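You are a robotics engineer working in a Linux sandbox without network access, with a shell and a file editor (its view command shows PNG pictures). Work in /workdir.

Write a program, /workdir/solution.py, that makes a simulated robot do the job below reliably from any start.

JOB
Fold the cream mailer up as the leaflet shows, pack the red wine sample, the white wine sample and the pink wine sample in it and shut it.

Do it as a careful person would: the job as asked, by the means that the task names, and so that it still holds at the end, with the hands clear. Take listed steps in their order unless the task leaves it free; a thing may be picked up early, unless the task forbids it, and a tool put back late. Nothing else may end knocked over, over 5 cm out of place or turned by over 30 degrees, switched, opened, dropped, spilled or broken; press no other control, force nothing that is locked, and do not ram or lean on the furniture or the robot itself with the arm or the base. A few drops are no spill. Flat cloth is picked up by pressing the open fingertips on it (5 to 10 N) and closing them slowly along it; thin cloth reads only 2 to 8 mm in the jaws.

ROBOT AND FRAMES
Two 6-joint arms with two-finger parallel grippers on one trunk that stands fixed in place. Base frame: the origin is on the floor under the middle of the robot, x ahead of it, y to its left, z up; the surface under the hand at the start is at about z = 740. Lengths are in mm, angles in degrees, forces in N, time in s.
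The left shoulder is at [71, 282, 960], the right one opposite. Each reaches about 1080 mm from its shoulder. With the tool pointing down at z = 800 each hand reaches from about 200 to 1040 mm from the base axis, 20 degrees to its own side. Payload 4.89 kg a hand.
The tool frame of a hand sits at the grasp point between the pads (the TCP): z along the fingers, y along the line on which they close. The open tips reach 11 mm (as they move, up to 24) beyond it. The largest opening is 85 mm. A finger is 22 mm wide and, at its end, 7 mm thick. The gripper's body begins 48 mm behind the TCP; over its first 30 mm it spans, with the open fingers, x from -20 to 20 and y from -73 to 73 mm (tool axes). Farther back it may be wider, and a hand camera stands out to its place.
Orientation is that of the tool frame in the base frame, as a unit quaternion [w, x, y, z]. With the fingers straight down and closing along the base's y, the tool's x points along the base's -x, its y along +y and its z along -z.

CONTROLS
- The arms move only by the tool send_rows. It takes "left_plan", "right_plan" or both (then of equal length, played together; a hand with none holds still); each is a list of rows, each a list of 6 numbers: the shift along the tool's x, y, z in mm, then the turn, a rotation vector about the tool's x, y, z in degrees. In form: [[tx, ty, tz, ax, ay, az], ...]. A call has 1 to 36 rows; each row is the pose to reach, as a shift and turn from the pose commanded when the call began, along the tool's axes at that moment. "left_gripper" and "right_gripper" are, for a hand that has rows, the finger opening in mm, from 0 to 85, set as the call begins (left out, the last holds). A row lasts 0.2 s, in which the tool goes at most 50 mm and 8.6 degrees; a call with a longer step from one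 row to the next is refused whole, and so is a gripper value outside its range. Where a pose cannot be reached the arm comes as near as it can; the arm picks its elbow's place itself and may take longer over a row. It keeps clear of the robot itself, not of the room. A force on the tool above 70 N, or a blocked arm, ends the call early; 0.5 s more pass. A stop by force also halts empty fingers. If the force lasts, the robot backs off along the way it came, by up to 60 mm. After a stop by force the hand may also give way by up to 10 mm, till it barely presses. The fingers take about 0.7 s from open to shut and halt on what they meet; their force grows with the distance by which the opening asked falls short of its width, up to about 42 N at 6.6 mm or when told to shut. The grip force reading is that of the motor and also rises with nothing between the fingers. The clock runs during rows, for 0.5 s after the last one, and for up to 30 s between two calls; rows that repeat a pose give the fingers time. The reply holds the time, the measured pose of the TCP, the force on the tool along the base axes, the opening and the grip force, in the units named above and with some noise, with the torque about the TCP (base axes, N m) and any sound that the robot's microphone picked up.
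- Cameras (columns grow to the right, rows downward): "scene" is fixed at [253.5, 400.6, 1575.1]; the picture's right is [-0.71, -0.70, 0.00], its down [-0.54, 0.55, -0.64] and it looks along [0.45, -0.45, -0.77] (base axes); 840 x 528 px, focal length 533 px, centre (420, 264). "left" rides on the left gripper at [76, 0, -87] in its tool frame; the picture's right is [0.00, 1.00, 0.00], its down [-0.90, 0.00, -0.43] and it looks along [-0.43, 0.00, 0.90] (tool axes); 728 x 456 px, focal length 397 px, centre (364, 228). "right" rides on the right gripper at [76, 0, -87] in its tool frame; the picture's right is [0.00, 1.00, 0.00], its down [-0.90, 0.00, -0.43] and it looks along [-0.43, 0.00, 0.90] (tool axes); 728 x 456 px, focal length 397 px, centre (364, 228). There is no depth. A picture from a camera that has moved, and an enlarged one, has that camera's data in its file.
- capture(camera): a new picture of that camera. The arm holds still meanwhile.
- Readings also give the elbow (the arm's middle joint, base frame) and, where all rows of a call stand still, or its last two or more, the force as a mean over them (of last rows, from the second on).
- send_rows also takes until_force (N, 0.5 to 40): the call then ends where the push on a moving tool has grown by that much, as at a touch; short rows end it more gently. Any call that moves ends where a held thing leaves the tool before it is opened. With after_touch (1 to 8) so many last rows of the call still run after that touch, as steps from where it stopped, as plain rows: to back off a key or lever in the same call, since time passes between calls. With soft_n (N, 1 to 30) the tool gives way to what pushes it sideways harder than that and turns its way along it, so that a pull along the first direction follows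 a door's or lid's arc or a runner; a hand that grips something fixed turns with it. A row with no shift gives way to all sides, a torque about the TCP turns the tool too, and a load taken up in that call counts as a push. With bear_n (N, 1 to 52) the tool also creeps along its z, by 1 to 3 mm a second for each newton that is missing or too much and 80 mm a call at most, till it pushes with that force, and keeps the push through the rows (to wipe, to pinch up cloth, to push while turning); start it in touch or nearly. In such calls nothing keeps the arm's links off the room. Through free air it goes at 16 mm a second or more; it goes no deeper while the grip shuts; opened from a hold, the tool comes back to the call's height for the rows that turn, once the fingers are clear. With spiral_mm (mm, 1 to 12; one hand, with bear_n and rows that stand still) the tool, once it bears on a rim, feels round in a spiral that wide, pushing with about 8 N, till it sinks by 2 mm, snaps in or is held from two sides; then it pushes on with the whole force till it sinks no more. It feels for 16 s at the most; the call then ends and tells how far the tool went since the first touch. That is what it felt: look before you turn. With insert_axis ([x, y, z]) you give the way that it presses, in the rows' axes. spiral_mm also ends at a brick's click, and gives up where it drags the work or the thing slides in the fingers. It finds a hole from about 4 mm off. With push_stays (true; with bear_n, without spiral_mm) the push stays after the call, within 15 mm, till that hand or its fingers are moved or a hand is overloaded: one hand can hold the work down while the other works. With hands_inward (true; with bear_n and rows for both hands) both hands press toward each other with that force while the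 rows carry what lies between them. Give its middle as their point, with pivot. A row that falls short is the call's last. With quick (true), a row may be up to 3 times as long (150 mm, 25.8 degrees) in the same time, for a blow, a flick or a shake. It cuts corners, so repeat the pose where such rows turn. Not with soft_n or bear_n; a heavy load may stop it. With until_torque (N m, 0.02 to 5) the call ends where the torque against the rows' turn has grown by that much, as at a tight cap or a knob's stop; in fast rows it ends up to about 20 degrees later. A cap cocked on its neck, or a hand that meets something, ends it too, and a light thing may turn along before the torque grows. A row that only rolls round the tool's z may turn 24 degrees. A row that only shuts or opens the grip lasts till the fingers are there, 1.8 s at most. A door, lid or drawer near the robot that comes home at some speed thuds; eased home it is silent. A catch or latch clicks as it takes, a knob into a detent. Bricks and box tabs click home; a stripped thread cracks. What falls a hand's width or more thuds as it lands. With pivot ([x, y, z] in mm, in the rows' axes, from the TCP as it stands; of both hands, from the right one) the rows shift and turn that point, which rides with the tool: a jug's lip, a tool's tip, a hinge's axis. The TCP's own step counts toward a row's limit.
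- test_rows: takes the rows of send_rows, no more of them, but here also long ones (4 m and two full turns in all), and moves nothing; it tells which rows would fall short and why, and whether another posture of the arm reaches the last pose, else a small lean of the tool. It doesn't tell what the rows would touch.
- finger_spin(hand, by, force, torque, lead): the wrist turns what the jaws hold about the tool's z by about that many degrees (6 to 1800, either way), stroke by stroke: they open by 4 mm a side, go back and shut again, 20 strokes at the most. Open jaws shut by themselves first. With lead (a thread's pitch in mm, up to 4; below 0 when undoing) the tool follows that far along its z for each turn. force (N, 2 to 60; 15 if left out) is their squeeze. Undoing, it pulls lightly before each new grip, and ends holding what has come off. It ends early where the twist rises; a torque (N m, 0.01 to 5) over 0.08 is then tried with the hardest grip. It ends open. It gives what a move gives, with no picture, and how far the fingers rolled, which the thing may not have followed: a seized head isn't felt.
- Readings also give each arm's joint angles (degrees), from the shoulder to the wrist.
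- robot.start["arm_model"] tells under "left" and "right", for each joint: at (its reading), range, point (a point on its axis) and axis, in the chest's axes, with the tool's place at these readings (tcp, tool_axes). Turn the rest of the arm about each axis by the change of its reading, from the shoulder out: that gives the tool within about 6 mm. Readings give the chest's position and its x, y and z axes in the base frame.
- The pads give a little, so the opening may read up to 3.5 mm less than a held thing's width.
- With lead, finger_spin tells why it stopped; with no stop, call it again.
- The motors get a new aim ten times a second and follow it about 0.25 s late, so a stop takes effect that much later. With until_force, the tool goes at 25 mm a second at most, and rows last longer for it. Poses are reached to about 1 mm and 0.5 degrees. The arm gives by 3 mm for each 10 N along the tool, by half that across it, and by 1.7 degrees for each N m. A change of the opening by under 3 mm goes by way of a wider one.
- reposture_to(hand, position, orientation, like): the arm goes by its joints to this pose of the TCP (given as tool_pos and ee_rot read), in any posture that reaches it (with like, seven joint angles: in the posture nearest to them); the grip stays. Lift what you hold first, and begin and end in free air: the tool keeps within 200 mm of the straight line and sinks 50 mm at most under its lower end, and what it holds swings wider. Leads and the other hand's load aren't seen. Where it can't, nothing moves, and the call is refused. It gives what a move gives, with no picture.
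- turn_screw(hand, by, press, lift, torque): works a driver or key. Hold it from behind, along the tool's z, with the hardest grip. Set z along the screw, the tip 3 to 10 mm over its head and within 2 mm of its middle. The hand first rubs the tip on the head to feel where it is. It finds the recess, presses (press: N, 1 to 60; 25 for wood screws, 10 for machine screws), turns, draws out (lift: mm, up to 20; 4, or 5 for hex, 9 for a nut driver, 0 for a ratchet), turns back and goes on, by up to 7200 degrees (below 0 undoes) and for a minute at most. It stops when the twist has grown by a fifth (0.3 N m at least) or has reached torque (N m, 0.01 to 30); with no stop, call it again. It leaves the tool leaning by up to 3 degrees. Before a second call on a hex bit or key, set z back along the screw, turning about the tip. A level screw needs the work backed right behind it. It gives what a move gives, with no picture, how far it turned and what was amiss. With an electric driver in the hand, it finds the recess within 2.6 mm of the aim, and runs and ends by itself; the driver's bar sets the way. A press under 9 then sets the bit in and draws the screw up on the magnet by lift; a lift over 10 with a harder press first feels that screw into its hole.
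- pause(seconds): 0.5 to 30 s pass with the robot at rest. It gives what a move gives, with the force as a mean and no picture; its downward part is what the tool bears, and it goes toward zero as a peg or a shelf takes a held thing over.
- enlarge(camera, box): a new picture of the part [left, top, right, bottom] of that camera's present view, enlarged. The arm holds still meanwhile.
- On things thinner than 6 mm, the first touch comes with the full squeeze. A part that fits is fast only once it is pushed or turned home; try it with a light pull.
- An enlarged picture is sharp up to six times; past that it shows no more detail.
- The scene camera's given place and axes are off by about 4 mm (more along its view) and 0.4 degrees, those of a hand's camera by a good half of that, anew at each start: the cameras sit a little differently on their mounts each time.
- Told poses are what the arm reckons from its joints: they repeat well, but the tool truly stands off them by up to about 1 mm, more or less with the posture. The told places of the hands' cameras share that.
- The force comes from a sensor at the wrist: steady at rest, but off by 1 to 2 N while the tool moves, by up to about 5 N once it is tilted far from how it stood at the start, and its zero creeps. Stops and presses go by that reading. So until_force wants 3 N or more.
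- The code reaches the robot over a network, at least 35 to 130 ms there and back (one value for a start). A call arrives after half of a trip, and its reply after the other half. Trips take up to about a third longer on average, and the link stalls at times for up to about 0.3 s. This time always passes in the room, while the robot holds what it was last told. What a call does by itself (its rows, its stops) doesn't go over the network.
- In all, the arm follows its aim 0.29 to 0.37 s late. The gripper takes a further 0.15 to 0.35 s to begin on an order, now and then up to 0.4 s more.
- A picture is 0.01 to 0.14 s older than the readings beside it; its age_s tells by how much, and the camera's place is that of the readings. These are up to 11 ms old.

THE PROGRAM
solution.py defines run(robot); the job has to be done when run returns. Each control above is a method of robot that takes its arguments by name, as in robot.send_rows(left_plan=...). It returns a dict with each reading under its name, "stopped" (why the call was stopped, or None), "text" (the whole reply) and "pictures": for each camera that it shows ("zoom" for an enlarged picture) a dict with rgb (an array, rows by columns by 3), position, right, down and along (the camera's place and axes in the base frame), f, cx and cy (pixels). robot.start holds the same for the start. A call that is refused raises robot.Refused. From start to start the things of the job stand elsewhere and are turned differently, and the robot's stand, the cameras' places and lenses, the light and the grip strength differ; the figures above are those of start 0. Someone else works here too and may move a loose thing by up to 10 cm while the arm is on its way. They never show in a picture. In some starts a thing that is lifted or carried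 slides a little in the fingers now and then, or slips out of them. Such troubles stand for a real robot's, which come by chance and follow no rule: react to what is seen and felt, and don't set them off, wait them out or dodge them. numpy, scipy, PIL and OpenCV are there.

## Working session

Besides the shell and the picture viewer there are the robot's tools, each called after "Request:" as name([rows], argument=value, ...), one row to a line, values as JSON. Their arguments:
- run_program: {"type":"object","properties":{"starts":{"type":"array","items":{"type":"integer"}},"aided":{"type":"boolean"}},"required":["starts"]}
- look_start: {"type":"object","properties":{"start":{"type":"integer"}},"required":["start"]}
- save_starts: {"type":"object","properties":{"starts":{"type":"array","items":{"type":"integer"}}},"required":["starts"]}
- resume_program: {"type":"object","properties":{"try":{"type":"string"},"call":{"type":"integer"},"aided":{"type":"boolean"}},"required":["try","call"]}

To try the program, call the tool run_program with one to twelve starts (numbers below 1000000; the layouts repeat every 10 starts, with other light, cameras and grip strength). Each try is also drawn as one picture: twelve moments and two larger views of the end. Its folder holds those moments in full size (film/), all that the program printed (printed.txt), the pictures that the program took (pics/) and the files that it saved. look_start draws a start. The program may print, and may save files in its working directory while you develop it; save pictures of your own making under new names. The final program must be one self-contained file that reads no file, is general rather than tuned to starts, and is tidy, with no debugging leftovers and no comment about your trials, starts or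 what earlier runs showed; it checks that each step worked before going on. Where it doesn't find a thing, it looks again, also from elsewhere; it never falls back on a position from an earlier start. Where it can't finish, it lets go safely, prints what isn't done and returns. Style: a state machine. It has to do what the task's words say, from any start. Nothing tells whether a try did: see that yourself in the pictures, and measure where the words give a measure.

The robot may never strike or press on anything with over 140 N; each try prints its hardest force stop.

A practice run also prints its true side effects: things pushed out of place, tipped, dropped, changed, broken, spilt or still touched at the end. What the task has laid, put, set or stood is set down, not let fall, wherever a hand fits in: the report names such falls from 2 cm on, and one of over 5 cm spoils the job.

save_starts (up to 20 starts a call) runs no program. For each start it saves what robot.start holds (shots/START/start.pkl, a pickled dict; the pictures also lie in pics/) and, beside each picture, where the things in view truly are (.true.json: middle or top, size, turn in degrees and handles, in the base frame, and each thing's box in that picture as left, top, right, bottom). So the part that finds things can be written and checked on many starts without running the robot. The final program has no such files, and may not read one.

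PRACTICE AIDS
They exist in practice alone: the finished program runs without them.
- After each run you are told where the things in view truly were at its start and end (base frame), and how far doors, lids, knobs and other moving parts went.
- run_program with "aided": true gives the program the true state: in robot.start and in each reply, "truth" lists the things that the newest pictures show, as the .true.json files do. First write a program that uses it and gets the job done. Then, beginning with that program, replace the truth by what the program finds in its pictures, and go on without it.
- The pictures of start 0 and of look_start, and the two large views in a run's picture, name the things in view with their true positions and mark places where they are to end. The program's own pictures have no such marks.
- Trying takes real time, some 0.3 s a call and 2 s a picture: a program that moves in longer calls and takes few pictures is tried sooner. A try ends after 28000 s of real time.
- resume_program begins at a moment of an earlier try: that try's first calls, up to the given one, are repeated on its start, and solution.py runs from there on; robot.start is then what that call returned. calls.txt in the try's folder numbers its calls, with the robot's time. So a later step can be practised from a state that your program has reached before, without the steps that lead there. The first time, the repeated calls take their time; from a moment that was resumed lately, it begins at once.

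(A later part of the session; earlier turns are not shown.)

Request:
run_program(starts=[3,0,5,9], aided=true)

```text
start 3: the program ran to its end; ended at 502 s after 278 calls; force stops 0; side effects: wm white is still touched; picture: runs/029_start3/film.png
truly, at the start (base frame, mm): cream mailer middle [714.0, 83.0, 741.0], turned -84.0 degrees; red wine sample middle [801.0, 374.0, 748.0], turned -155.0 degrees; cream mailer inside top [718.0, 84.0, 743.0], turned -84.0 degrees; white wine sample middle [1004.0, 289.0, 748.0], turned -152.0 degrees; pink wine sample middle [980.0, -104.0, 748.0], turned -32.0 degrees; cream mailer left front ear middle [611.0, 198.0, 741.0], turned to -0.0 degrees (shut 90.0, open 0.0); cream mailer left inner wall middle [691.0, 289.0, 741.0], turned to 0.0 degrees (shut 90.0, open 0.0); cream mailer left wall top middle [695.0, 254.0, 741.0], turned to 0.0 degrees (shut 90.0, open 0.0); cream mailer left outer wall middle [699.0, 218.0, 741.0], turned to -0.0 degrees (shut 90.0, open 0.0); cream mailer right front ear middle [639.0, -52.0, 741.0], turned to -0.0 degrees (shut 90.0, open 0.0); cream mailer right inner wall middle [737.0, -123.0, 741.0], turned to 0.0 degrees (shut 90.0, open 0.0); cream mailer right wall top middle [734.0, -88.0, 741.0], turned to 0.0 degrees (shut 90.0, open 0.0); cream mailer front wall middle [624.0, 73.0, 741.0], turned to 0.0 degrees (shut 90.0, open 0.0); cream mailer left back ear middle [789.0, 218.0, 741.0], turned to 0.0 degrees (shut 90.0, open 0.0); cream mailer right outer wall middle [730.0, -52.0, 741.0], turned to -0.0 degrees (shut 90.0, open 0.0); cream mailer right back ear middle [818.0, -32.0, 741.0], turned to 0.0 degrees (shut 90.0, open 0.0)
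truly, at the end (base frame, mm): cream mailer middle [690.0, 20.0, 741.0], turned -90.0 degrees; red wine sample middle [801.0, 374.0, 748.0], turned -155.0 degrees; cream mailer inside top [694.0, 20.0, 743.0], turned -90.0 degrees; white wine sample middle [686.0, 79.0, 751.0], turned -89.0 degrees; pink wine sample middle [690.0, -39.0, 751.0], turned -86.0 degrees; cream mailer left inner wall middle [690.0, 116.0, 776.0], turned to 100.6 degrees (shut 90.0, open 0.0); cream mailer left wall top middle [690.0, 120.0, 807.0], turned to 78.7 degrees (shut 90.0, open 0.0); cream mailer left outer wall middle [690.0, 124.0, 774.0], turned to 89.6 degrees (shut 90.0, open 0.0); cream mailer left front ear middle [654.0, 120.0, 775.0], turned to 89.5 degrees (shut 90.0, open 0.0); cream mailer front wall middle [628.0, 20.0, 774.0], turned to 83.3 degrees (shut 90.0, open 0.0); cream mailer left back ear middle [726.0, 120.0, 775.0], turned to 89.5 degrees (shut 90.0, open 0.0); cream mailer back wall middle [752.0, 20.0, 774.0], turned to 83.3 degrees (shut 90.0, open 0.0); cream mailer lid middle [763.0, 20.0, 863.0], turned to -0.3 degrees (shut 90.0, open 0.0); cream mailer left lid wing middle [763.0, 136.0, 863.0], turned to 0.0 degrees (shut 90.0, open 0.0); cream mailer right inner wall middle [690.0, -76.0, 776.0], turned to 99.8 degrees (shut 90.0, open 0.0); cream mailer right wall top middle [690.0, -80.0, 807.0], turned to 79.5 degrees (shut 90.0, open 0.0)
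truly, parts that move: cream mailer left front ear turns from 90 (shut) to 0 (open) degrees: -0 at the start, -2.5 to 160.4 on the way, 89.5 at the end; cream mailer left inner wall turns from 90 (shut) to 0 (open) degrees: 0 at the start, 0 to 110.1 on the way, 100.6 at the end; cream mailer left wall top turns from 90 (shut) to 0 (open) degrees: 0 at the start, 0 to 98.8 on the way, 78.7 at the end; cream mailer left outer wall turns from 90 (shut) to 0 (open) degrees: -0 at the start, -0 to 92.6 on the way, 89.6 at the end; cream mailer right front ear turns from 90 (shut) to 0 (open) degrees: -0 at the start, -2.5 to 161.3 on the way, 89.5 at the end; cream mailer right inner wall turns from 90 (shut) to 0 (open) degrees: 0 at the start, 0 to 109.5 on the way, 99.8 at the end; cream mailer right wall top turns from 90 (shut) to 0 (open) degrees: 0 at the start, 0 to 91.7 on the way, 79.5 at the end; cream mailer front wall turns from 90 (shut) to 0 (open) degrees: 0 at the start, 0 to 135.9 on the way, 83.3 at the end
pack: a pose was out of reach
pack: a pose was out of reach
pack: a pose was out of reach
#186 t=360 observe s363 0.9s box [684.   20.2] -89.9 err [-6.   0.2] 0.1 bw=76/83 fw=88/83 lbe=90/90 lfe=90/90 lid=7/-0 liw=99/101 low=87/90 lw=2/0 lwt=80/79 rbe=90/90 rfe=90/90 riw=99/100 row=89/90 rw=4/1 rwt=80/80 tf=3/-0
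#186 t=360 == pack (669 s real)
cells 0 
#193 t=369 !! SETBACK the red wine is not where it was ['fetch']
pack: the red wine is not where it was
#197 t=375 observe s337 1.4s box [683.6  20.1] -90.0 err [-6.4  0.1] 0.0 bw=76/83 fw=88/83 lbe=90/90 lfe=90/90 lid=7/-0 liw=99/101 low=87/90 lw=2/0 lwt=80/79 rbe=90/90 rfe=90/90 riw=99/100 row=88/90 rw=4/1 rwt=80/80 tf=3/-0
#197 t=375 == pack (694 s real)
cells 0 
#209 t=394 !! SETBACK a move was stopped: stopped in row 10 (right hand): the held thing left the tool; the commanded pose is now the measured one ['fetch', 'lay', 'move', 'play']
pack: a move was stopped: stopped in row 10 (right hand): the held thing left the tool; the commanded pose is now the measured one
#213 t=399 observe s316 1.4s box [684.9  21. ] -90.1 err [-5.1  1. ] -0.1 bw=78/83 fw=88/83 lbe=90/90 lfe=90/90 lid=6/-0 liw=99/101 low=90/90 lw=3/0 lwt=80/79 rbe=90/90 rfe=90/90 riw=99/100 row=89/90 rw=1/1 rwt=80/80 tf=2/-0
#213 t=399 == pack (728 s real)
cells 0 
#225 t=418 observe s349 1.6s box [683.8  20.1] -90.0 err [-6.2  0.1] 0.0 bw=77/83 fw=88/83 lbe=90/90 lfe=90/90 lid=7/-0 liw=99/101 low=88/90 lw=2/0 lwt=80/79 rbe=90/90 rfe=90/90 riw=99/100 row=90/90 rw=2/1 rwt=80/80 tf=3/-0
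#225 t=418   truth []
#225 t=418 == pack (760 s real)
cells 0 
#250 t=456 observe s361 1.2s box [683.8  20.3] -90.0 err [-6.2  0.3] 0.0 bw=77/83 fw=89/83 lbe=90/90 lfe=90/90 lid=7/-0 liw=99/101 low=88/90 lw=2/0 lwt=80/79 rbe=90/90 rfe=90/90 riw=99/100 row=89/90 rw=4/1 rwt=80/80 tf=3/-0
#250 t=456   truth [('white', array([-58.7,   2.2,  11. ]), 1)]
#250 t=456 == pack (815 s real)
cells 202 [-58.9  -0.3]
#250 t=456   truth [('white', array([-58.7,   2.2,  11. ]), 1)]
#250 t=456 == pack (815 s real)
cells 14 [-27.7 -13.8]
#275 t=493 observe s355 1.2s box [684.7  20.9] -90.0 err [-5.3  0.9] -0.0 bw=78/83 fw=88/83 lbe=90/90 lfe=90/90 lid=6/-0 liw=99/101 low=89/90 lw=3/0 lwt=80/79 rbe=90/90 rfe=90/90 riw=99/100 row=89/90 rw=3/1 rwt=80/80 tf=2/-0
#275 t=493   truth [('white', array([-58.1,   1.3,  11. ]), 1), ('pink', array([59.9,  5.3, 11. ]), 4)]
#275 t=493 == pack (871 s real)
cells 224 [52.5 -1.1]
#278 t=502 !! SETBACK the fingers came down on a bottle ['nudge']

start 0: the program ran to its end; ended at 344 s after 186 calls; force stops 2, the hardest at 70 N; side effects: club box right roll is still touched; picture: runs/029_start0/film.png
truly, at the start (base frame, mm): cream mailer middle [753.0, -89.0, 741.0], turned -110.0 degrees; red wine sample middle [688.0, 323.0, 748.0], turned -172.0 degrees; cream mailer inside top [756.0, -90.0, 743.0], turned -110.0 degrees; white wine sample middle [891.0, 257.0, 748.0], turned -151.0 degrees; pink wine sample middle [807.0, -398.0, 748.0], turned 158.0 degrees; cream mailer right front ear middle [625.0, -176.0, 741.0], turned to -0.0 degrees (shut 90.0, open 0.0); cream mailer right inner wall middle [681.0, -283.0, 741.0], turned to 0.0 degrees (shut 90.0, open 0.0); cream mailer right wall top middle [694.0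, -250.0, 741.0], turned to 0.0 degrees (shut 90.0, open 0.0); cream mailer right outer wall middle [706.0, -217.0, 741.0], turned to -0.0 degrees (shut 90.0, open 0.0); cream mailer left inner wall middle [824.0, 106.0, 741.0], turned to 0.0 degrees (shut 90.0, open 0.0); cream mailer right back ear middle [793.0, -238.0, 741.0], turned to 0.0 degrees (shut 90.0, open 0.0); cream mailer front wall middle [667.0, -58.0, 741.0], turned to 0.0 degrees (shut 90.0, open 0.0); cream mailer left front ear middle [712.0, 60.0, 741.0], turned to -0.0 degrees (shut 90.0, open 0.0); cream mailer left wall top middle [812.0, 72.0, 741.0], turned to 0.0 degrees (shut 90.0, open 0.0); cream mailer left outer wall middle [799.0, 39.0, 741.0], turned to -0.0 degrees (shut 90.0, open 0.0); cream mailer back wall middle [838.0, -120.0, 741.0], turned to -0.0 degrees (shut 90.0, open 0.0)
truly, at the end (base frame, mm): cream mailer middle [694.0, -55.0, 741.0], turned -91.0 degrees; cream mailer inside top [698.0, -55.0, 743.0], turned -91.0 degrees; white wine sample middle [891.0, 257.0, 748.0], turned -151.0 degrees; pink wine sample middle [806.0, -341.0, 748.0], turned 157.0 degrees; cream mailer right wall top middle [692.0, -155.0, 807.0], turned to 83.4 degrees (shut 90.0, open 0.0); cream mailer right front ear middle [659.0, -154.0, 773.0], turned to 89.5 degrees (shut 90.0, open 0.0); cream mailer right outer wall middle [692.0, -158.0, 774.0], turned to 89.6 degrees (shut 90.0, open 0.0); cream mailer right inner wall middle [692.0, -151.0, 775.0], turned to 95.9 degrees (shut 90.0, open 0.0); cream mailer right back ear middle [728.0, -156.0, 775.0], turned to 89.8 degrees (shut 90.0, open 0.0); cream mailer front wall middle [636.0, -53.0, 774.0], turned to 89.8 degrees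 (shut 90.0, open 0.0); cream mailer right lid wing middle [764.0, -173.0, 863.0], turned to -0.3 degrees (shut 90.0, open 0.0); cream mailer back wall middle [756.0, -56.0, 774.0], turned to 83.6 degrees (shut 90.0, open 0.0); cream mailer lid middle [767.0, -57.0, 863.0], turned to -0.6 degrees (shut 90.0, open 0.0); cream mailer tuck flap middle [778.0, -57.0, 948.0], turned to -0.0 degrees (shut 90.0, open 0.0); cream mailer left wall top middle [697.0, 45.0, 807.0], turned to 80.1 degrees (shut 90.0, open 0.0); cream mailer left inner wall middle [697.0, 42.0, 776.0], turned to 99.2 degrees (shut 90.0, open 0.0)
truly, parts that move: cream mailer right front ear turns from 90 (shut) to 0 (open) degrees: -0 at the start, -3.3 to 159.3 on the way, 89.5 at the end; cream mailer right inner wall turns from 90 (shut) to 0 (open) degrees: 0 at the start, 0 to 108.9 on the way, 95.9 at the end; cream mailer right wall top turns from 90 (shut) to 0 (open) degrees: 0 at the start, 0 to 99.3 on the way, 83.4 at the end; cream mailer right outer wall turns from 90 (shut) to 0 (open) degrees: -0 at the start, -0 to 93.3 on the way, 89.6 at the end; cream mailer left inner wall turns from 90 (shut) to 0 (open) degrees: 0 at the start, 0 to 109.7 on the way, 99.2 at the end; cream mailer right back ear turns from 90 (shut) to 0 (open) degrees: 0 at the start, -1.6 to 155.4 on the way, 89.8 at the end; cream mailer front wall turns from 90 (shut) to 0 (open) degrees: 0 at the start, 0 to 136.5 on the way, 89.8 at the end; cream mailer left front ear turns from 90 (shut) to 0 (open) degrees: -0 at the start, -3.3 to 159.4 on the way, 89.5 at the end
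box [752.2 -89. ] -110.0 err [-0.8  0. ] -0.0
#50 t=74 observe s236 0.6s box [633.6 -62.6] -89.9 err [-0.4  0.4] 0.1
#50 t=74 == raise_back_wall (155 s real)
#69 t=120 observe s166 1.2s box [633.8 -62.4] -90.1 err [-1.2  0.6] -0.1 bw=63/63 lid=0/0
#69 t=120 == raise_front_wall (240 s real)
#82 t=145 observe s165 1.2s box [634.9 -62.3] -90.4 err [-1.1 -0.3] -0.4 bw=63/62 fw=69/69 lid=1/0
#82 t=145 == fold_ears (289 s real)
#98 t=177 observe s178 1.1s box [635.3 -62.1] -90.5 err [-0.7 -0.1] -0.5 bw=59/58 fw=69/64 lbe=82/79 lfe=82/82 lid=0/0
#114 t=211 observe s191 1.2s box [635.6 -62.3] -90.3 err [-1.4  0.7] -0.3 bw=56/57 fw=69/63 lbe=82/79 lfe=82/82 lid=2/0 rbe=82/82 rfe=82/82
#114 t=211 == raise_outer_walls (424 s real)
#127 t=235 observe s206 1.4s box [635.7 -62.6] -90.2 err [-1.3  0.4] -0.2 bw=56/57 fw=69/63 lbe=82/79 lfe=82/82 lid=2/0 rbe=82/82 rfe=82/82 riw=3/1 row=43/43
#140 t=260 observe s215 1.6s box [636.4 -62.5] -90.2 err [-0.6  0.5] -0.2 bw=57/57 fw=69/63 lbe=82/79 lfe=82/82 lid=1/0 liw=1/1 low=44/43 rbe=82/82 rfe=82/82 riw=4/1 row=43/43
#140 t=260 == roll_inner_walls (518 s real)
#160 t=294 observe s94 0.7s box [636.8 -61.3] -90.5 err [-0.2  1.7] -0.5 bw=87/88 fw=83/91 lbe=90/90 lfe=90/90 lid=0/-2 liw=99/110 low=94/90 lwt=80/70 rbe=82/83 rfe=82/87 riw=4/1 row=38/40
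#178 t=326 observe s451 2.5s box [689.3 -61.2] -89.9 err [-1.7 -1.2] 0.1 bw=82/88 fw=89/90 lbe=90/90 lfe=90/90 lid=-0/-1 liw=99/99 low=86/90 lw=1/0 lwt=80/80 rbe=90/90 rfe=90/90 riw=99/99 row=88/90 rw=2/-0 rwt=80/80 tf=3/-0
#178 t=326 == pack (663 s real)
cells 43 [  1.3 -47.5]
#180 t=333 !! SETBACK a move was stopped: stopped in row 4 (right hand): the force on the tool passed its limit at 70 N (the readings are from after the stop); the commanded pose is now the measured one ['nudge', 'move', 'play']
pack: a move was stopped: stopped in row 4 (right hand): the force on the tool passed its limit at 70 N (the readings are from after the stop); the commanded pose is now the measured one
#184 t=339 observe s459 1.3s box [690.1 -58.8] -90.4 err [-1.9 -0.8] 0.6 bw=83/83 fw=89/90 lbe=90/90 lfe=90/90 lid=-1/-1 liw=99/99 low=87/90 lw=0/0 lwt=80/80 rbe=90/90 rfe=90/90 riw=99/97 row=89/90 rw=2/-0 rwt=80/82 tf=4/-0
#184 t=339 == pack (683 s real)
cells 44 [  4.1 -49.3]
#186 t=344 !! SETBACK a move was stopped: stopped in row 4 (right hand): the force on the tool passed its limit at 70 N (the readings are from after the stop); the commanded pose is now the measured one ['nudge', 'move', 'play']

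start 5: the program ran to its end; ended at 562 s after 331 calls; force stops 0; side effects: wm red is still touched; picture: runs/029_start5/film.png
truly, at the start (base frame, mm): cream mailer middle [861.0, -40.0, 741.0], turned 129.0 degrees; red wine sample middle [803.0, 346.0, 748.0], turned 163.0 degrees; cream mailer inside top [858.0, -42.0, 743.0], turned 129.0 degrees; white wine sample middle [1100.0, 302.0, 748.0], turned 71.0 degrees; pink wine sample middle [822.0, -421.0, 748.0], turned -74.0 degrees; cream mailer tuck flap middle [654.0, -208.0, 741.0], turned to -0.0 degrees (shut 90.0, open 0.0); cream mailer left lid wing middle [794.0, -244.0, 741.0], turned to 0.0 degrees (shut 90.0, open 0.0); cream mailer lid middle [721.0, -154.0, 741.0], turned to -0.0 degrees (shut 90.0, open 0.0); cream mailer left back ear middle [871.0, -194.0, 741.0], turned to 0.0 degrees (shut 90.0, open 0.0); cream mailer right inner wall middle [730.0, 121.0, 741.0], turned to 0.0 degrees (shut 90.0, open 0.0); cream mailer back wall middle [790.0, -97.0, 741.0], turned to -0.0 degrees (shut 90.0, open 0.0); cream mailer right wall top middle [752.0, 94.0, 741.0], turned to 0.0 degrees (shut 90.0, open 0.0); cream mailer right lid wing middle [647.0, -64.0, 741.0], turned to 0.0 degrees (shut 90.0, open 0.0); cream mailer right front ear middle [851.0, 114.0, 741.0], turned to -0.0 degrees (shut 90.0, open 0.0); cream mailer right outer wall middle [775.0, 66.0, 741.0], turned to -0.0 degrees (shut 90.0, open 0.0); cream mailer left outer wall middle [947.0, -145.0, 741.0], turned to -0.0 degrees (shut 90.0, open 0.0)
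truly, at the end (base frame, mm): cream mailer middle [743.0, -10.0, 741.0], turned -90.0 degrees; red wine sample middle [749.0, 52.0, 751.0], turned 70.0 degrees; cream mailer inside top [747.0, -10.0, 743.0], turned -90.0 degrees; white wine sample middle [749.0, -69.0, 751.0], turned 104.0 degrees; pink wine sample middle [822.0, -421.0, 748.0], turned -74.0 degrees; cream mailer left inner wall middle [743.0, 86.0, 776.0], turned to 98.9 degrees (shut 90.0, open 0.0); cream mailer left wall top middle [743.0, 90.0, 807.0], turned to 80.4 degrees (shut 90.0, open 0.0); cream mailer left outer wall middle [743.0, 93.0, 774.0], turned to 89.6 degrees (shut 90.0, open 0.0); cream mailer left front ear middle [707.0, 90.0, 775.0], turned to 89.5 degrees (shut 90.0, open 0.0); cream mailer left back ear middle [780.0, 90.0, 775.0], turned to 89.5 degrees (shut 90.0, open 0.0); cream mailer front wall middle [681.0, -10.0, 774.0], turned to 83.4 degrees (shut 90.0, open 0.0); cream mailer back wall middle [805.0, -10.0, 774.0], turned to 83.3 degrees (shut 90.0, open 0.0); cream mailer lid middle [816.0, -10.0, 863.0], turned to -0.5 degrees (shut 90.0, open 0.0); cream mailer left lid wing middle [817.0, 106.0, 863.0], turned to 0.1 degrees (shut 90.0, open 0.0); cream mailer right inner wall middle [742.0, -107.0, 776.0], turned to 100.4 degrees (shut 90.0, open 0.0); cream mailer right wall top middle [742.0, -110.0, 807.0], turned to 78.8 degrees (shut 90.0, open 0.0)
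truly, parts that move: cream mailer tuck flap turns from 90 (shut) to 0 (open) degrees: -0 at the start, -0 to -0 on the way, -0 at the end; cream mailer left lid wing turns from 90 (shut) to 0 (open) degrees: 0 at the start, 0 to 0.1 on the way, 0.1 at the end; cream mailer lid turns from 90 (shut) to 0 (open) degrees: -0 at the start, -2.1 to 1 on the way, -0.5 at the end; cream mailer left back ear turns from 90 (shut) to 0 (open) degrees: 0 at the start, -1.3 to 155.2 on the way, 89.5 at the end; cream mailer right inner wall turns from 90 (shut) to 0 (open) degrees: 0 at the start, 0 to 108.8 on the way, 100.4 at the end; cream mailer back wall turns from 90 (shut) to 0 (open) degrees: -0 at the start, -0 to 135 on the way, 83.3 at the end; cream mailer right wall top turns from 90 (shut) to 0 (open) degrees: 0 at the start, 0 to 94.3 on the way, 78.8 at the end; cream mailer right lid wing turns from 90 (shut) to 0 (open) degrees: 0 at the start, 0 to 1.5 on the way, 0.5 at the end
 err [-6.  -0.2] -0.2 bw=78/83 fw=89/83 lbe=90/90 lfe=90/90 lid=6/-0 liw=99/99 low=90/90 lw=3/0 lwt=80/80 rbe=90/90 rfe=90/90 riw=99/100 row=91/90 rw=-1/0 rwt=80/79 tf=2/-0
#239 t=444   truth [('red', array([-62.2,  11.8,  11. ]), 160), ('pink', array([410.5,  86.3,   8. ]), 16)]
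#239 t=444 == pack (861 s real)
cells 119 [-53.1   8.4]
#239 t=444   truth [('red', array([-62.2,  11.8,  11. ]), 160), ('pink', array([410.5,  86.3,   8. ]), 16)]
#239 t=444 == pack (861 s real)
cells 10 [-24.7  35.8]
#269 t=471 observe s290 1.2s box [736.8 -10.4] -90.1 err [-6.2 -0.4] -0.1 bw=77/83 fw=89/83 lbe=90/90 lfe=90/90 lid=6/-0 liw=99/99 low=90/90 lw=3/0 lwt=80/80 rbe=90/90 rfe=90/90 riw=99/100 row=91/90 rw=-1/0 rwt=80/79 tf=2/-0
#269 t=471   truth [('red', array([-62.4,  12. ,  11. ]), 160), ('pink', array([410.5,  86. ,   8. ]), 16)]
#269 t=471 == pack (903 s real)
cells 11 [-25.  34.]
#276 t=480 !! SETBACK the white wine is not where it was ['fetch']
pack: the white wine is not where it was
#280 t=486 observe s296 1.3s box [737.1 -10.5] -90.2 err [-5.9 -0.5] -0.2 bw=78/83 fw=88/83 lbe=90/90 lfe=90/90 lid=6/-0 liw=99/99 low=90/90 lw=3/0 lwt=80/80 rbe=90/90 rfe=90/90 riw=99/100 row=91/90 rw=-1/0 rwt=80/79 tf=1/-0
#280 t=486 == pack (926 s real)
cells 10 [-25.   35.2]
#292 t=504 observe s291 1.2s box [736.7 -10.1] -90.2 err [-6.3 -0.1] -0.2 bw=77/83 fw=89/83 lbe=90/90 lfe=90/90 lid=6/-0 liw=99/99 low=90/90 lw=3/0 lwt=80/80 rbe=90/90 rfe=90/90 riw=99/100 row=90/90 rw=-1/0 rwt=80/79 tf=2/-0
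#292 t=504   truth [('red', array([-62.2,  12.1,  11. ]), 160)]
#292 t=504 == pack (961 s real)
cells 9 [-24.9  36.6]
#299 t=512 !! SETBACK the pink wine is not where it was ['fetch']
pack: the pink wine is not where it was
#303 t=518 observe s300 1.2s box [737.  -10.4] -90.2 err [-6.  -0.4] -0.2 bw=78/83 fw=88/83 lbe=90/90 lfe=90/90 lid=6/-0 liw=99/99 low=90/90 lw=3/0 lwt=80/80 rbe=90/90 rfe=90/90 riw=99/100 row=91/90 rw=-1/0 rwt=80/79 tf=2/-0
#303 t=518 == pack (984 s real)
cells 11 [-25.   33.8]
#328 t=554 observe s293 1.4s box [737.1 -10.3] -90.1 err [-5.9 -0.3] -0.1 bw=77/83 fw=89/83 lbe=90/90 lfe=90/90 lid=6/-0 liw=99/99 low=90/90 lw=3/0 lwt=80/80 rbe=90/90 rfe=90/90 riw=99/100 row=91/90 rw=-1/0 rwt=80/79 tf=2/-0
#328 t=554   truth [('red', array([-62.4,  11.8,  11. ]), 160), ('white', array([58.6, 12.1, 11. ]), 194), ('pink', array([410.5,  85.9,   8. ]), 16)]
#328 t=554 == pack (1042 s real)
cells 164 [45.   6.8]
#331 t=562 !! SETBACK the fingers came down on a bottle ['nudge']

start 9: the program ran to its end; ended at 516 s after 288 calls; force stops 1, the hardest at 79 N; side effects: none; picture: runs/029_start9/film.png
truly, at the start (base frame, mm): cream mailer middle [836.0, 54.0, 741.0], turned 55.0 degrees; red wine sample middle [878.0, 386.0, 748.0], turned 83.0 degrees; cream mailer inside top [832.0, 56.0, 743.0], turned 55.0 degrees; white wine sample middle [773.0, 548.0, 748.0], turned 139.0 degrees; pink wine sample middle [780.0, -266.0, 748.0], turned 85.0 degrees; cream mailer tuck flap middle [617.0, 206.0, 741.0], turned to -0.0 degrees (shut 90.0, open 0.0); cream mailer right lid wing middle [753.0, 253.0, 741.0], turned to 0.0 degrees (shut 90.0, open 0.0); cream mailer lid middle [687.0, 157.0, 741.0], turned to -0.0 degrees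 (shut 90.0, open 0.0); cream mailer right back ear middle [834.0, 209.0, 741.0], turned to 0.0 degrees (shut 90.0, open 0.0); cream mailer back wall middle [761.0, 106.0, 741.0], turned to -0.0 degrees (shut 90.0, open 0.0); cream mailer left lid wing middle [621.0, 62.0, 741.0], turned to 0.0 degrees (shut 90.0, open 0.0); cream mailer left inner wall middle [718.0, -116.0, 741.0], turned to 0.0 degrees (shut 90.0, open 0.0); cream mailer left back ear middle [690.0, 2.0, 741.0], turned to 0.0 degrees (shut 90.0, open 0.0); cream mailer left wall top middle [738.0, -87.0, 741.0], turned to 0.0 degrees (shut 90.0, open 0.0); cream mailer left outer wall middle [758.0, -58.0, 741.0], turned to -0.0 degrees (shut 90.0, open 0.0); cream mailer right outer wall middle [913.0, 166.0, 741.0], turned to -0.0 degrees (shut 90.0, open 0.0)
truly, at the end (base frame, mm): cream mailer middle [700.0, -15.0, 741.0], turned -88.0 degrees; red wine sample middle [707.0, -68.0, 751.0], turned 102.0 degrees; cream mailer inside top [704.0, -15.0, 743.0], turned -88.0 degrees; white wine sample middle [705.0, 47.0, 751.0], turned 82.0 degrees; pink wine sample middle [782.0, -371.0, 748.0], turned 90.0 degrees; cream mailer left lid wing middle [769.0, 103.0, 863.0], turned to 0.1 degrees (shut 90.0, open 0.0); cream mailer right lid wing middle [777.0, -129.0, 863.0], turned to 1.2 degrees (shut 90.0, open 0.0); cream mailer tuck flap middle [783.0, -12.0, 948.0], turned to -0.0 degrees (shut 90.0, open 0.0); cream mailer left inner wall middle [696.0, 105.0, 808.0], turned to 64.8 degrees (shut 90.0, open 0.0); cream mailer left wall top middle [695.0, 134.0, 791.0], turned to 45.5 degrees (shut 90.0, open 0.0); cream mailer right wall top middle [703.0, -115.0, 807.0], turned to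 76.6 degrees (shut 90.0, open 0.0); cream mailer lid middle [773.0, -13.0, 863.0], turned to -0.1 degrees (shut 90.0, open 0.0); cream mailer left front ear middle [660.0, 88.0, 775.0], turned to 81.3 degrees (shut 90.0, open 0.0); cream mailer right front ear middle [668.0, -116.0, 775.0], turned to 89.5 degrees (shut 90.0, open 0.0); cream mailer left outer wall middle [696.0, 111.0, 764.0], turned to 44.7 degrees (shut 90.0, open 0.0); cream mailer right outer wall middle [703.0, -118.0, 774.0], turned to 89.7 degrees (shut 90.0, open 0.0)
truly, parts that move: cream mailer tuck flap turns from 90 (shut) to 0 (open) degrees: -0 at the start, -0 to -0 on the way, -0 at the end; cream mailer right lid wing turns from 90 (shut) to 0 (open) degrees: 0 at the start, 0 to 1.4 on the way, 1.2 at the end; cream mailer lid turns from 90 (shut) to 0 (open) degrees: -0 at the start, -2.8 to 0.9 on the way, -0.1 at the end; cream mailer right back ear turns from 90 (shut) to 0 (open) degrees: 0 at the start, -1.4 to 155.5 on the way, 89.5 at the end; cream mailer back wall turns from 90 (shut) to 0 (open) degrees: -0 at the start, -0 to 135.2 on the way, 83.1 at the end; cream mailer left lid wing turns from 90 (shut) to 0 (open) degrees: 0 at the start, 0 to 0.1 on the way, 0.1 at the end; cream mailer left inner wall turns from 90 (shut) to 0 (open) degrees: 0 at the start, -0.1 to 109.8 on the way, 64.8 at the end; cream mailer left back ear turns from 90 (shut) to 0 (open) degrees: 0 at the start, -1.4 to 155.7 on the way, 82.9 at the end
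=80/46 rbe=90/90 rfe=90/90 riw=99/103 row=92/90 rw=0/1 rwt=80/76 tf=2/-0
#208 t=386 == pack (772 s real)
cells 1 [ 79.9 -53.4]
#233 t=423 observe s236 1.5s box [696.1 -12.3] -88.7 err [-1.9 -0.3] -0.7 bw=82/83 fw=87/85 lbe=90/83 lfe=90/81 lid=2/-0 liw=107/65 low=45/44 lw=1/0 lwt=80/45 rbe=90/90 rfe=90/90 riw=99/103 row=92/90 rw=1/1 rwt=80/77 tf=1/-0
#233 t=423   truth [('white', array([-49.1,   8. ,  11. ]), 171)]
#233 t=423 == pack (832 s real)
cells 169 [-39.    7.4]
#241 t=438 observe s285 1.6s box [695.8 -12.7] -88.8 err [-2.2 -0.7] -0.8 bw=82/83 fw=88/85 lbe=90/83 lfe=90/81 lid=2/-0 liw=16/65 low=45/44 lw=1/0 lwt=80/45 rbe=90/90 rfe=90/90 riw=99/103 row=92/90 rw=0/1 rwt=80/77 tf=2/-0
#241 t=438   truth [('white', array([-61.6,   8.5,  11. ]), 171)]
#241 t=438 == pack (854 s real)
cells 180 [-52.3   8.3]
#249 t=453 observe s279 1.4s box [696.3  -8.5] -89.0 err [-2.7 -0.5] 0.0 bw=81/83 fw=88/85 lbe=90/83 lfe=90/81 lid=2/-0 liw=15/65 low=45/44 lw=1/0 lwt=80/45 rbe=90/90 rfe=90/90 riw=99/103 row=92/90 rw=0/1 rwt=80/77 tf=1/-0
#249 t=453   truth [('white', array([-62.3,   8.8,  11. ]), 171)]
#249 t=453 == pack (879 s real)
cells 184 [-53.7   6.9]
#249 t=453   truth [('white', array([-62.3,   8.8,  11. ]), 171)]
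#249 t=453 == pack (879 s real)
cells 18 [-21.1  24.5]
#274 t=489 observe s276 1.2s box [697.9 -15.1] -88.4 err [-2.1 -0.1] -0.4 bw=82/83 fw=87/84 lbe=90/83 lfe=90/81 lid=2/-0 liw=14/65 low=45/45 lw=0/0 lwt=80/46 rbe=90/90 rfe=90/90 riw=99/103 row=92/90 rw=0/1 rwt=80/77 tf=2/-0
#274 t=489   truth [('red', array([53.2,  7.6, 11. ]), 190), ('white', array([-61.8,   8.8,  11. ]), 170)]
#274 t=489 == pack (937 s real)
cells 173 [38.   8.4]
#277 t=497 !! SETBACK the fingers came down on a bottle ['nudge']
pack: the fingers came down on a bottle
#281 t=503 observe s259 0.9s box [697.4 -15.5] -88.4 err [-2.6 -0.5] -0.4 bw=81/83 fw=87/84 lbe=90/83 lfe=90/81 lid=3/-0 liw=17/65 low=45/45 lw=1/0 lwt=80/46 rbe=90/90 rfe=90/90 riw=99/103 row=92/90 rw=0/1 rwt=80/77 tf=2/-0
#281 t=503 == pack (959 s real)
cells 163 [38.8  8.4]
#284 t=510 !! SETBACK the fingers came down on a bottle ['nudge']
pack: the fingers came down on a bottle
#288 t=516 observe s262 1.1s box [697.6 -15.6] -88.4 err [-2.4 -0.6] -0.4 bw=81/83 fw=87/84 lbe=90/83 lfe=90/81 lid=3/-0 liw=17/65 low=45/45 lw=1/0 lwt=80/46 rbe=90/90 rfe=90/90 riw=99/103 row=92/90 rw=1/1 rwt=80/77 tf=1/-0
#288 t=516 == pack (981 s real)
cells 169 [37.3  7.7]
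#288 t=516 !! SETBACK a bottle does not go into its berth []
```

```bash
cd /workdir/runs; for k in 3 0 5 9; do echo "=== $k"; grep -v "^cells\|== \|truth\|^[a-z_]*: " 029_start$k/printed.txt | sed 's/ the commanded pose.*one//' | cut -c1-210 | grep -v "observe.*bw=" | head -24; done
```

```text
=== 3
#9 t=9 survey edge 605.5 lane None box [714.3  84.2] -83.6 err [0.3 1.2] 0.4
#9 t=9   pink [ 979.4 -103.2] -33 ('err', array([-0.6,  0.8]), -1)
#9 t=9   white [1005.4  287.9] -152 ('err', array([ 1.4, -1.1]), 0)
#9 t=9   red [802.2 374.6] -155 ('err', array([1.2, 0.6]), 0)
#23 t=38 make_room edge 605.5 lane 20 box [714.3  84.2] -83.6 err [0.3 1.2] 0.4
#23 t=38   white [1005.4  287.9] -152 ('err', array([ 1.4, -1.1]), 0)
#23 t=38   red [802.2 374.6] -155 ('err', array([1.2, 0.6]), 0)
#23 t=38   pink [ 924. -360.] -90 ('err', array([ 1., -1.]), 0)
#26 t=42 observe s341 0.5s box [714.2  84.3] -83.7 err [0.2 1.3] 0.3
#37 t=58 observe s244 0.9s box [634.1  23.3] -90.2 err [0.1 1.3] -0.2
#179 t=351 !! SETBACK a move was stopped: stopped in row 3 (left hand): the held thing left the tool; ['fetch', 'lay', 'move', 'play']
#193 t=369 !! SETBACK the red wine is not where it was ['fetch']
#209 t=394 !! SETBACK a move was stopped: stopped in row 10 (right hand): the held thing left the tool; ['fetch', 'lay', 'move', 'play']
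#278 t=502 !! SETBACK the fingers came down on a bottle ['nudge']
=== 0
#9 t=8 !! SETBACK not all three wine samples are to be seen []
#20 t=26 survey edge 605.5 lane None box [752.2 -88.7] -110.0 err [-0.8  0.3] -0.0
#20 t=26   white [890.4 255.5] -151 ('err', array([-0.6, -1.5]), 0)
#20 t=26   pink [ 807.5 -397.2] 158 ('err', array([0.5, 0.8]), 0)
#20 t=26   red [687.7 321.4] -172 ('err', array([-0.3, -1.6]), 0)
#26 t=37 !! SETBACK the pink wine is not where it was ['move_aside']
#36 t=50 make_room edge 605.5 lane -60 box [752.2 -88.7] -110.0 err [-0.8  0.3] -0.0
#36 t=50   white [890.1 255.5] -150 ('err', array([-0.9, -1.5]), 1)
#36 t=50   red [687.7 321.4] -172 ('err', array([-0.3, -1.6]), 0)
#39 t=57 observe s413 0.5s box [752.2 -89. ] -110.0 err [-0.8  0. ] -0.0
#50 t=74 observe s236 0.6s box [633.6 -62.6] -89.9 err [-0.4  0.4] 0.1
#180 t=333 !! SETBACK a move was stopped: stopped in row 4 (right hand): the force on the tool passed its limit at 70 N (the readings are from after the stop); ['nudge', 'move', 'play']
#186 t=344 !! SETBACK a move was stopped: stopped in row 4 (right hand): the force on the tool passed its limit at 70 N (the readings are from after the stop); ['nudge', 'move', 'play']
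=== 5
#9 t=9 survey edge 655.5 lane None box [860.7 -40.2] 129.2 err [-0.3 -0.2] 0.2
#9 t=9   pink [ 824.3 -421. ] -74 ('err', array([ 2.3, -0. ]), 0)
#9 t=9   red [802.3 345.6] 163 ('err', array([-0.7, -0.4]), 0)
#9 t=9   white [1097.8  302.6] 71 ('err', array([-2.2,  0.6]), 0)
#9 t=9 make_room edge 655.5 lane -10 box [860.7 -40.2] 129.2 err [-0.3 -0.2] 0.2
#9 t=9   pink [ 824.3 -421. ] -74 ('err', array([ 2.3, -0. ]), 0)
#9 t=9   red [802.3 345.6] 163 ('err', array([-0.7, -0.4]), 0)
#9 t=9   white [1097.8  302.6] 71 ('err', array([-2.2,  0.6]), 0)
#12 t=19 observe s332 0.8s box [860.6 -40.3] 129.3 err [-0.4 -0.3] 0.3
#24 t=40 observe s329 0.4s box [818.8 -51. ] -176.1 err [-0.2 -0. ] -0.1
#36 t=58 observe s359 0.5s box [795.  -62.5] -125.5 err [-1.  -0.5] 0.5
#48 t=76 observe s407 0.5s box [785.8 -97.1] -93.5 err [-0.2 -1.1] 0.5
#59 t=93 observe s238 1.0s box [684.2 -12.8] -89.7 err [ 0.2 -0.8] 0.3
#194 t=372 !! SETBACK the pink wine is not where it was ['fetch']
#276 t=480 !! SETBACK the white wine is not where it was ['fetch']
#299 t=512 !! SETBACK the pink wine is not where it was ['fetch']
#331 t=562 !! SETBACK the fingers came down on a bottle ['nudge']
=== 9
#9 t=9 survey edge 605.5 lane None box [835.6  53.4] 55.2 err [-0.4 -0.6] 0.2
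#9 t=9   pink [ 778.7 -266.9] 85 ('err', array([-1.3, -0.9]), 0)
#9 t=9   white [774.6 547.4] 139 ('err', array([ 1.6, -0.6]), 0)
#9 t=9   red [878.2 386.2] 82 ('err', array([0.2, 0.2]), -1)
#23 t=35 make_room edge 605.5 lane 10 box [835.6  53.4] 55.2 err [-0.4 -0.6] 0.2
#23 t=35   white [774.6 547.4] 139 ('err', array([ 1.6, -0.6]), 0)
#23 t=35   red [878.2 386.2] 82 ('err', array([0.2, 0.2]), -1)
#23 t=35   pink [ 780. -372.] 90 ('err', array([-2., -1.]), 0)
#26 t=39 observe s332 0.7s box [835.8  53. ] 55.1 err [-0.2 -1. ] 0.1
#38 t=59 observe s358 0.7s box [795.4  54.8] 4.6 err [ 0.4 -1.2] -0.4
#50 t=79 observe s403 0.5s box [762.   65.9] -64.8 err [-0.  -1.1] 0.2
#62 t=96 observe s411 0.7s box [758.9  90.6] -86.8 err [-0.1 -0.4] 0.2
#73 t=113 observe s244 0.6s box [634.6  11.6] -90.3 err [-0.4 -0.4] -0.3
#204 t=381 !! SETBACK a move was stopped: stopped in row 1 (left hand): the force on the tool passed its limit at 79 N (the readings are from after the stop); ['nudge', 'move', 'play']
#277 t=497 !! SETBACK the fingers came down on a bottle ['nudge']
#284 t=510 !! SETBACK the fingers came down on a bottle ['nudge']
#288 t=516 !! SETBACK a bottle does not go into its berth []
```

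```bash
cd /workdir/runs; sed -n '/^#166/,/^#278/p' 029_start3/trace.txt | grep -v "observe s\|truth" | cut -c1-260 | awk '{ if ($0 ~ /l\*/ && $0 !~ /r\*/) sub(/\| r\[[^|]*g[0-9.]+/,""); else if ($0 ~ /r\*/ && $0 !~ /l\*/) sub(/\| l\[[^|]*/,""); print }' | sed 's/  */ /g' | head -48; grep -c . 029_start3/printed.txt; grep -n "out of reach" 029_start3/printed.txt 029_start3/trace.txt | cut -c1-200 | head
```

```text
63
029_start3/printed.txt:31:pack: a pose was out of reach
029_start3/printed.txt:32:pack: a pose was out of reach
029_start3/printed.txt:33:pack: a pose was out of reach
029_start3/printed.txt:34:pack: a pose was out of reach
029_start3/trace.txt:166:#180 t=353 withdraw | l*[-298.3  303.4  216.1] F[-0.9  0.1  0.1] g0.0 | r[190.  -22.5 310.1] F[-0.5  0.1  0.5] g0.0 ['left hand out of reach, approached as far as the arm can:
029_start3/trace.txt:167:#181 t=354 withdraw | l*[-303.2  298.7  235.6] F[-0.6  0.1  0.4] g0.0 | r[190.1 -22.3 310.1] F[-1.   0.7  0.6] g0.0 ['left hand out of reach, approached as far as the arm can:
029_start3/trace.txt:168:#182 t=356 withdraw | l*[-308.   294.5  254.1] F[-0.8 -0.2  0.3] g0.0 | r[190.1 -22.4 310.1] F[-1.   0.6  0.3] g0.0 ['left hand out of reach, approached as far as the arm can:
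029_start3/trace.txt:169:#183 t=357 withdraw | l*[-313.   289.5  272.5] F[-0.8 -0.1  0.4] g0.0 | r[190.  -22.3 310.1] F[-0.6  0.3  0. ] g0.0 ['left hand out of reach, approached as far as the arm can:
```

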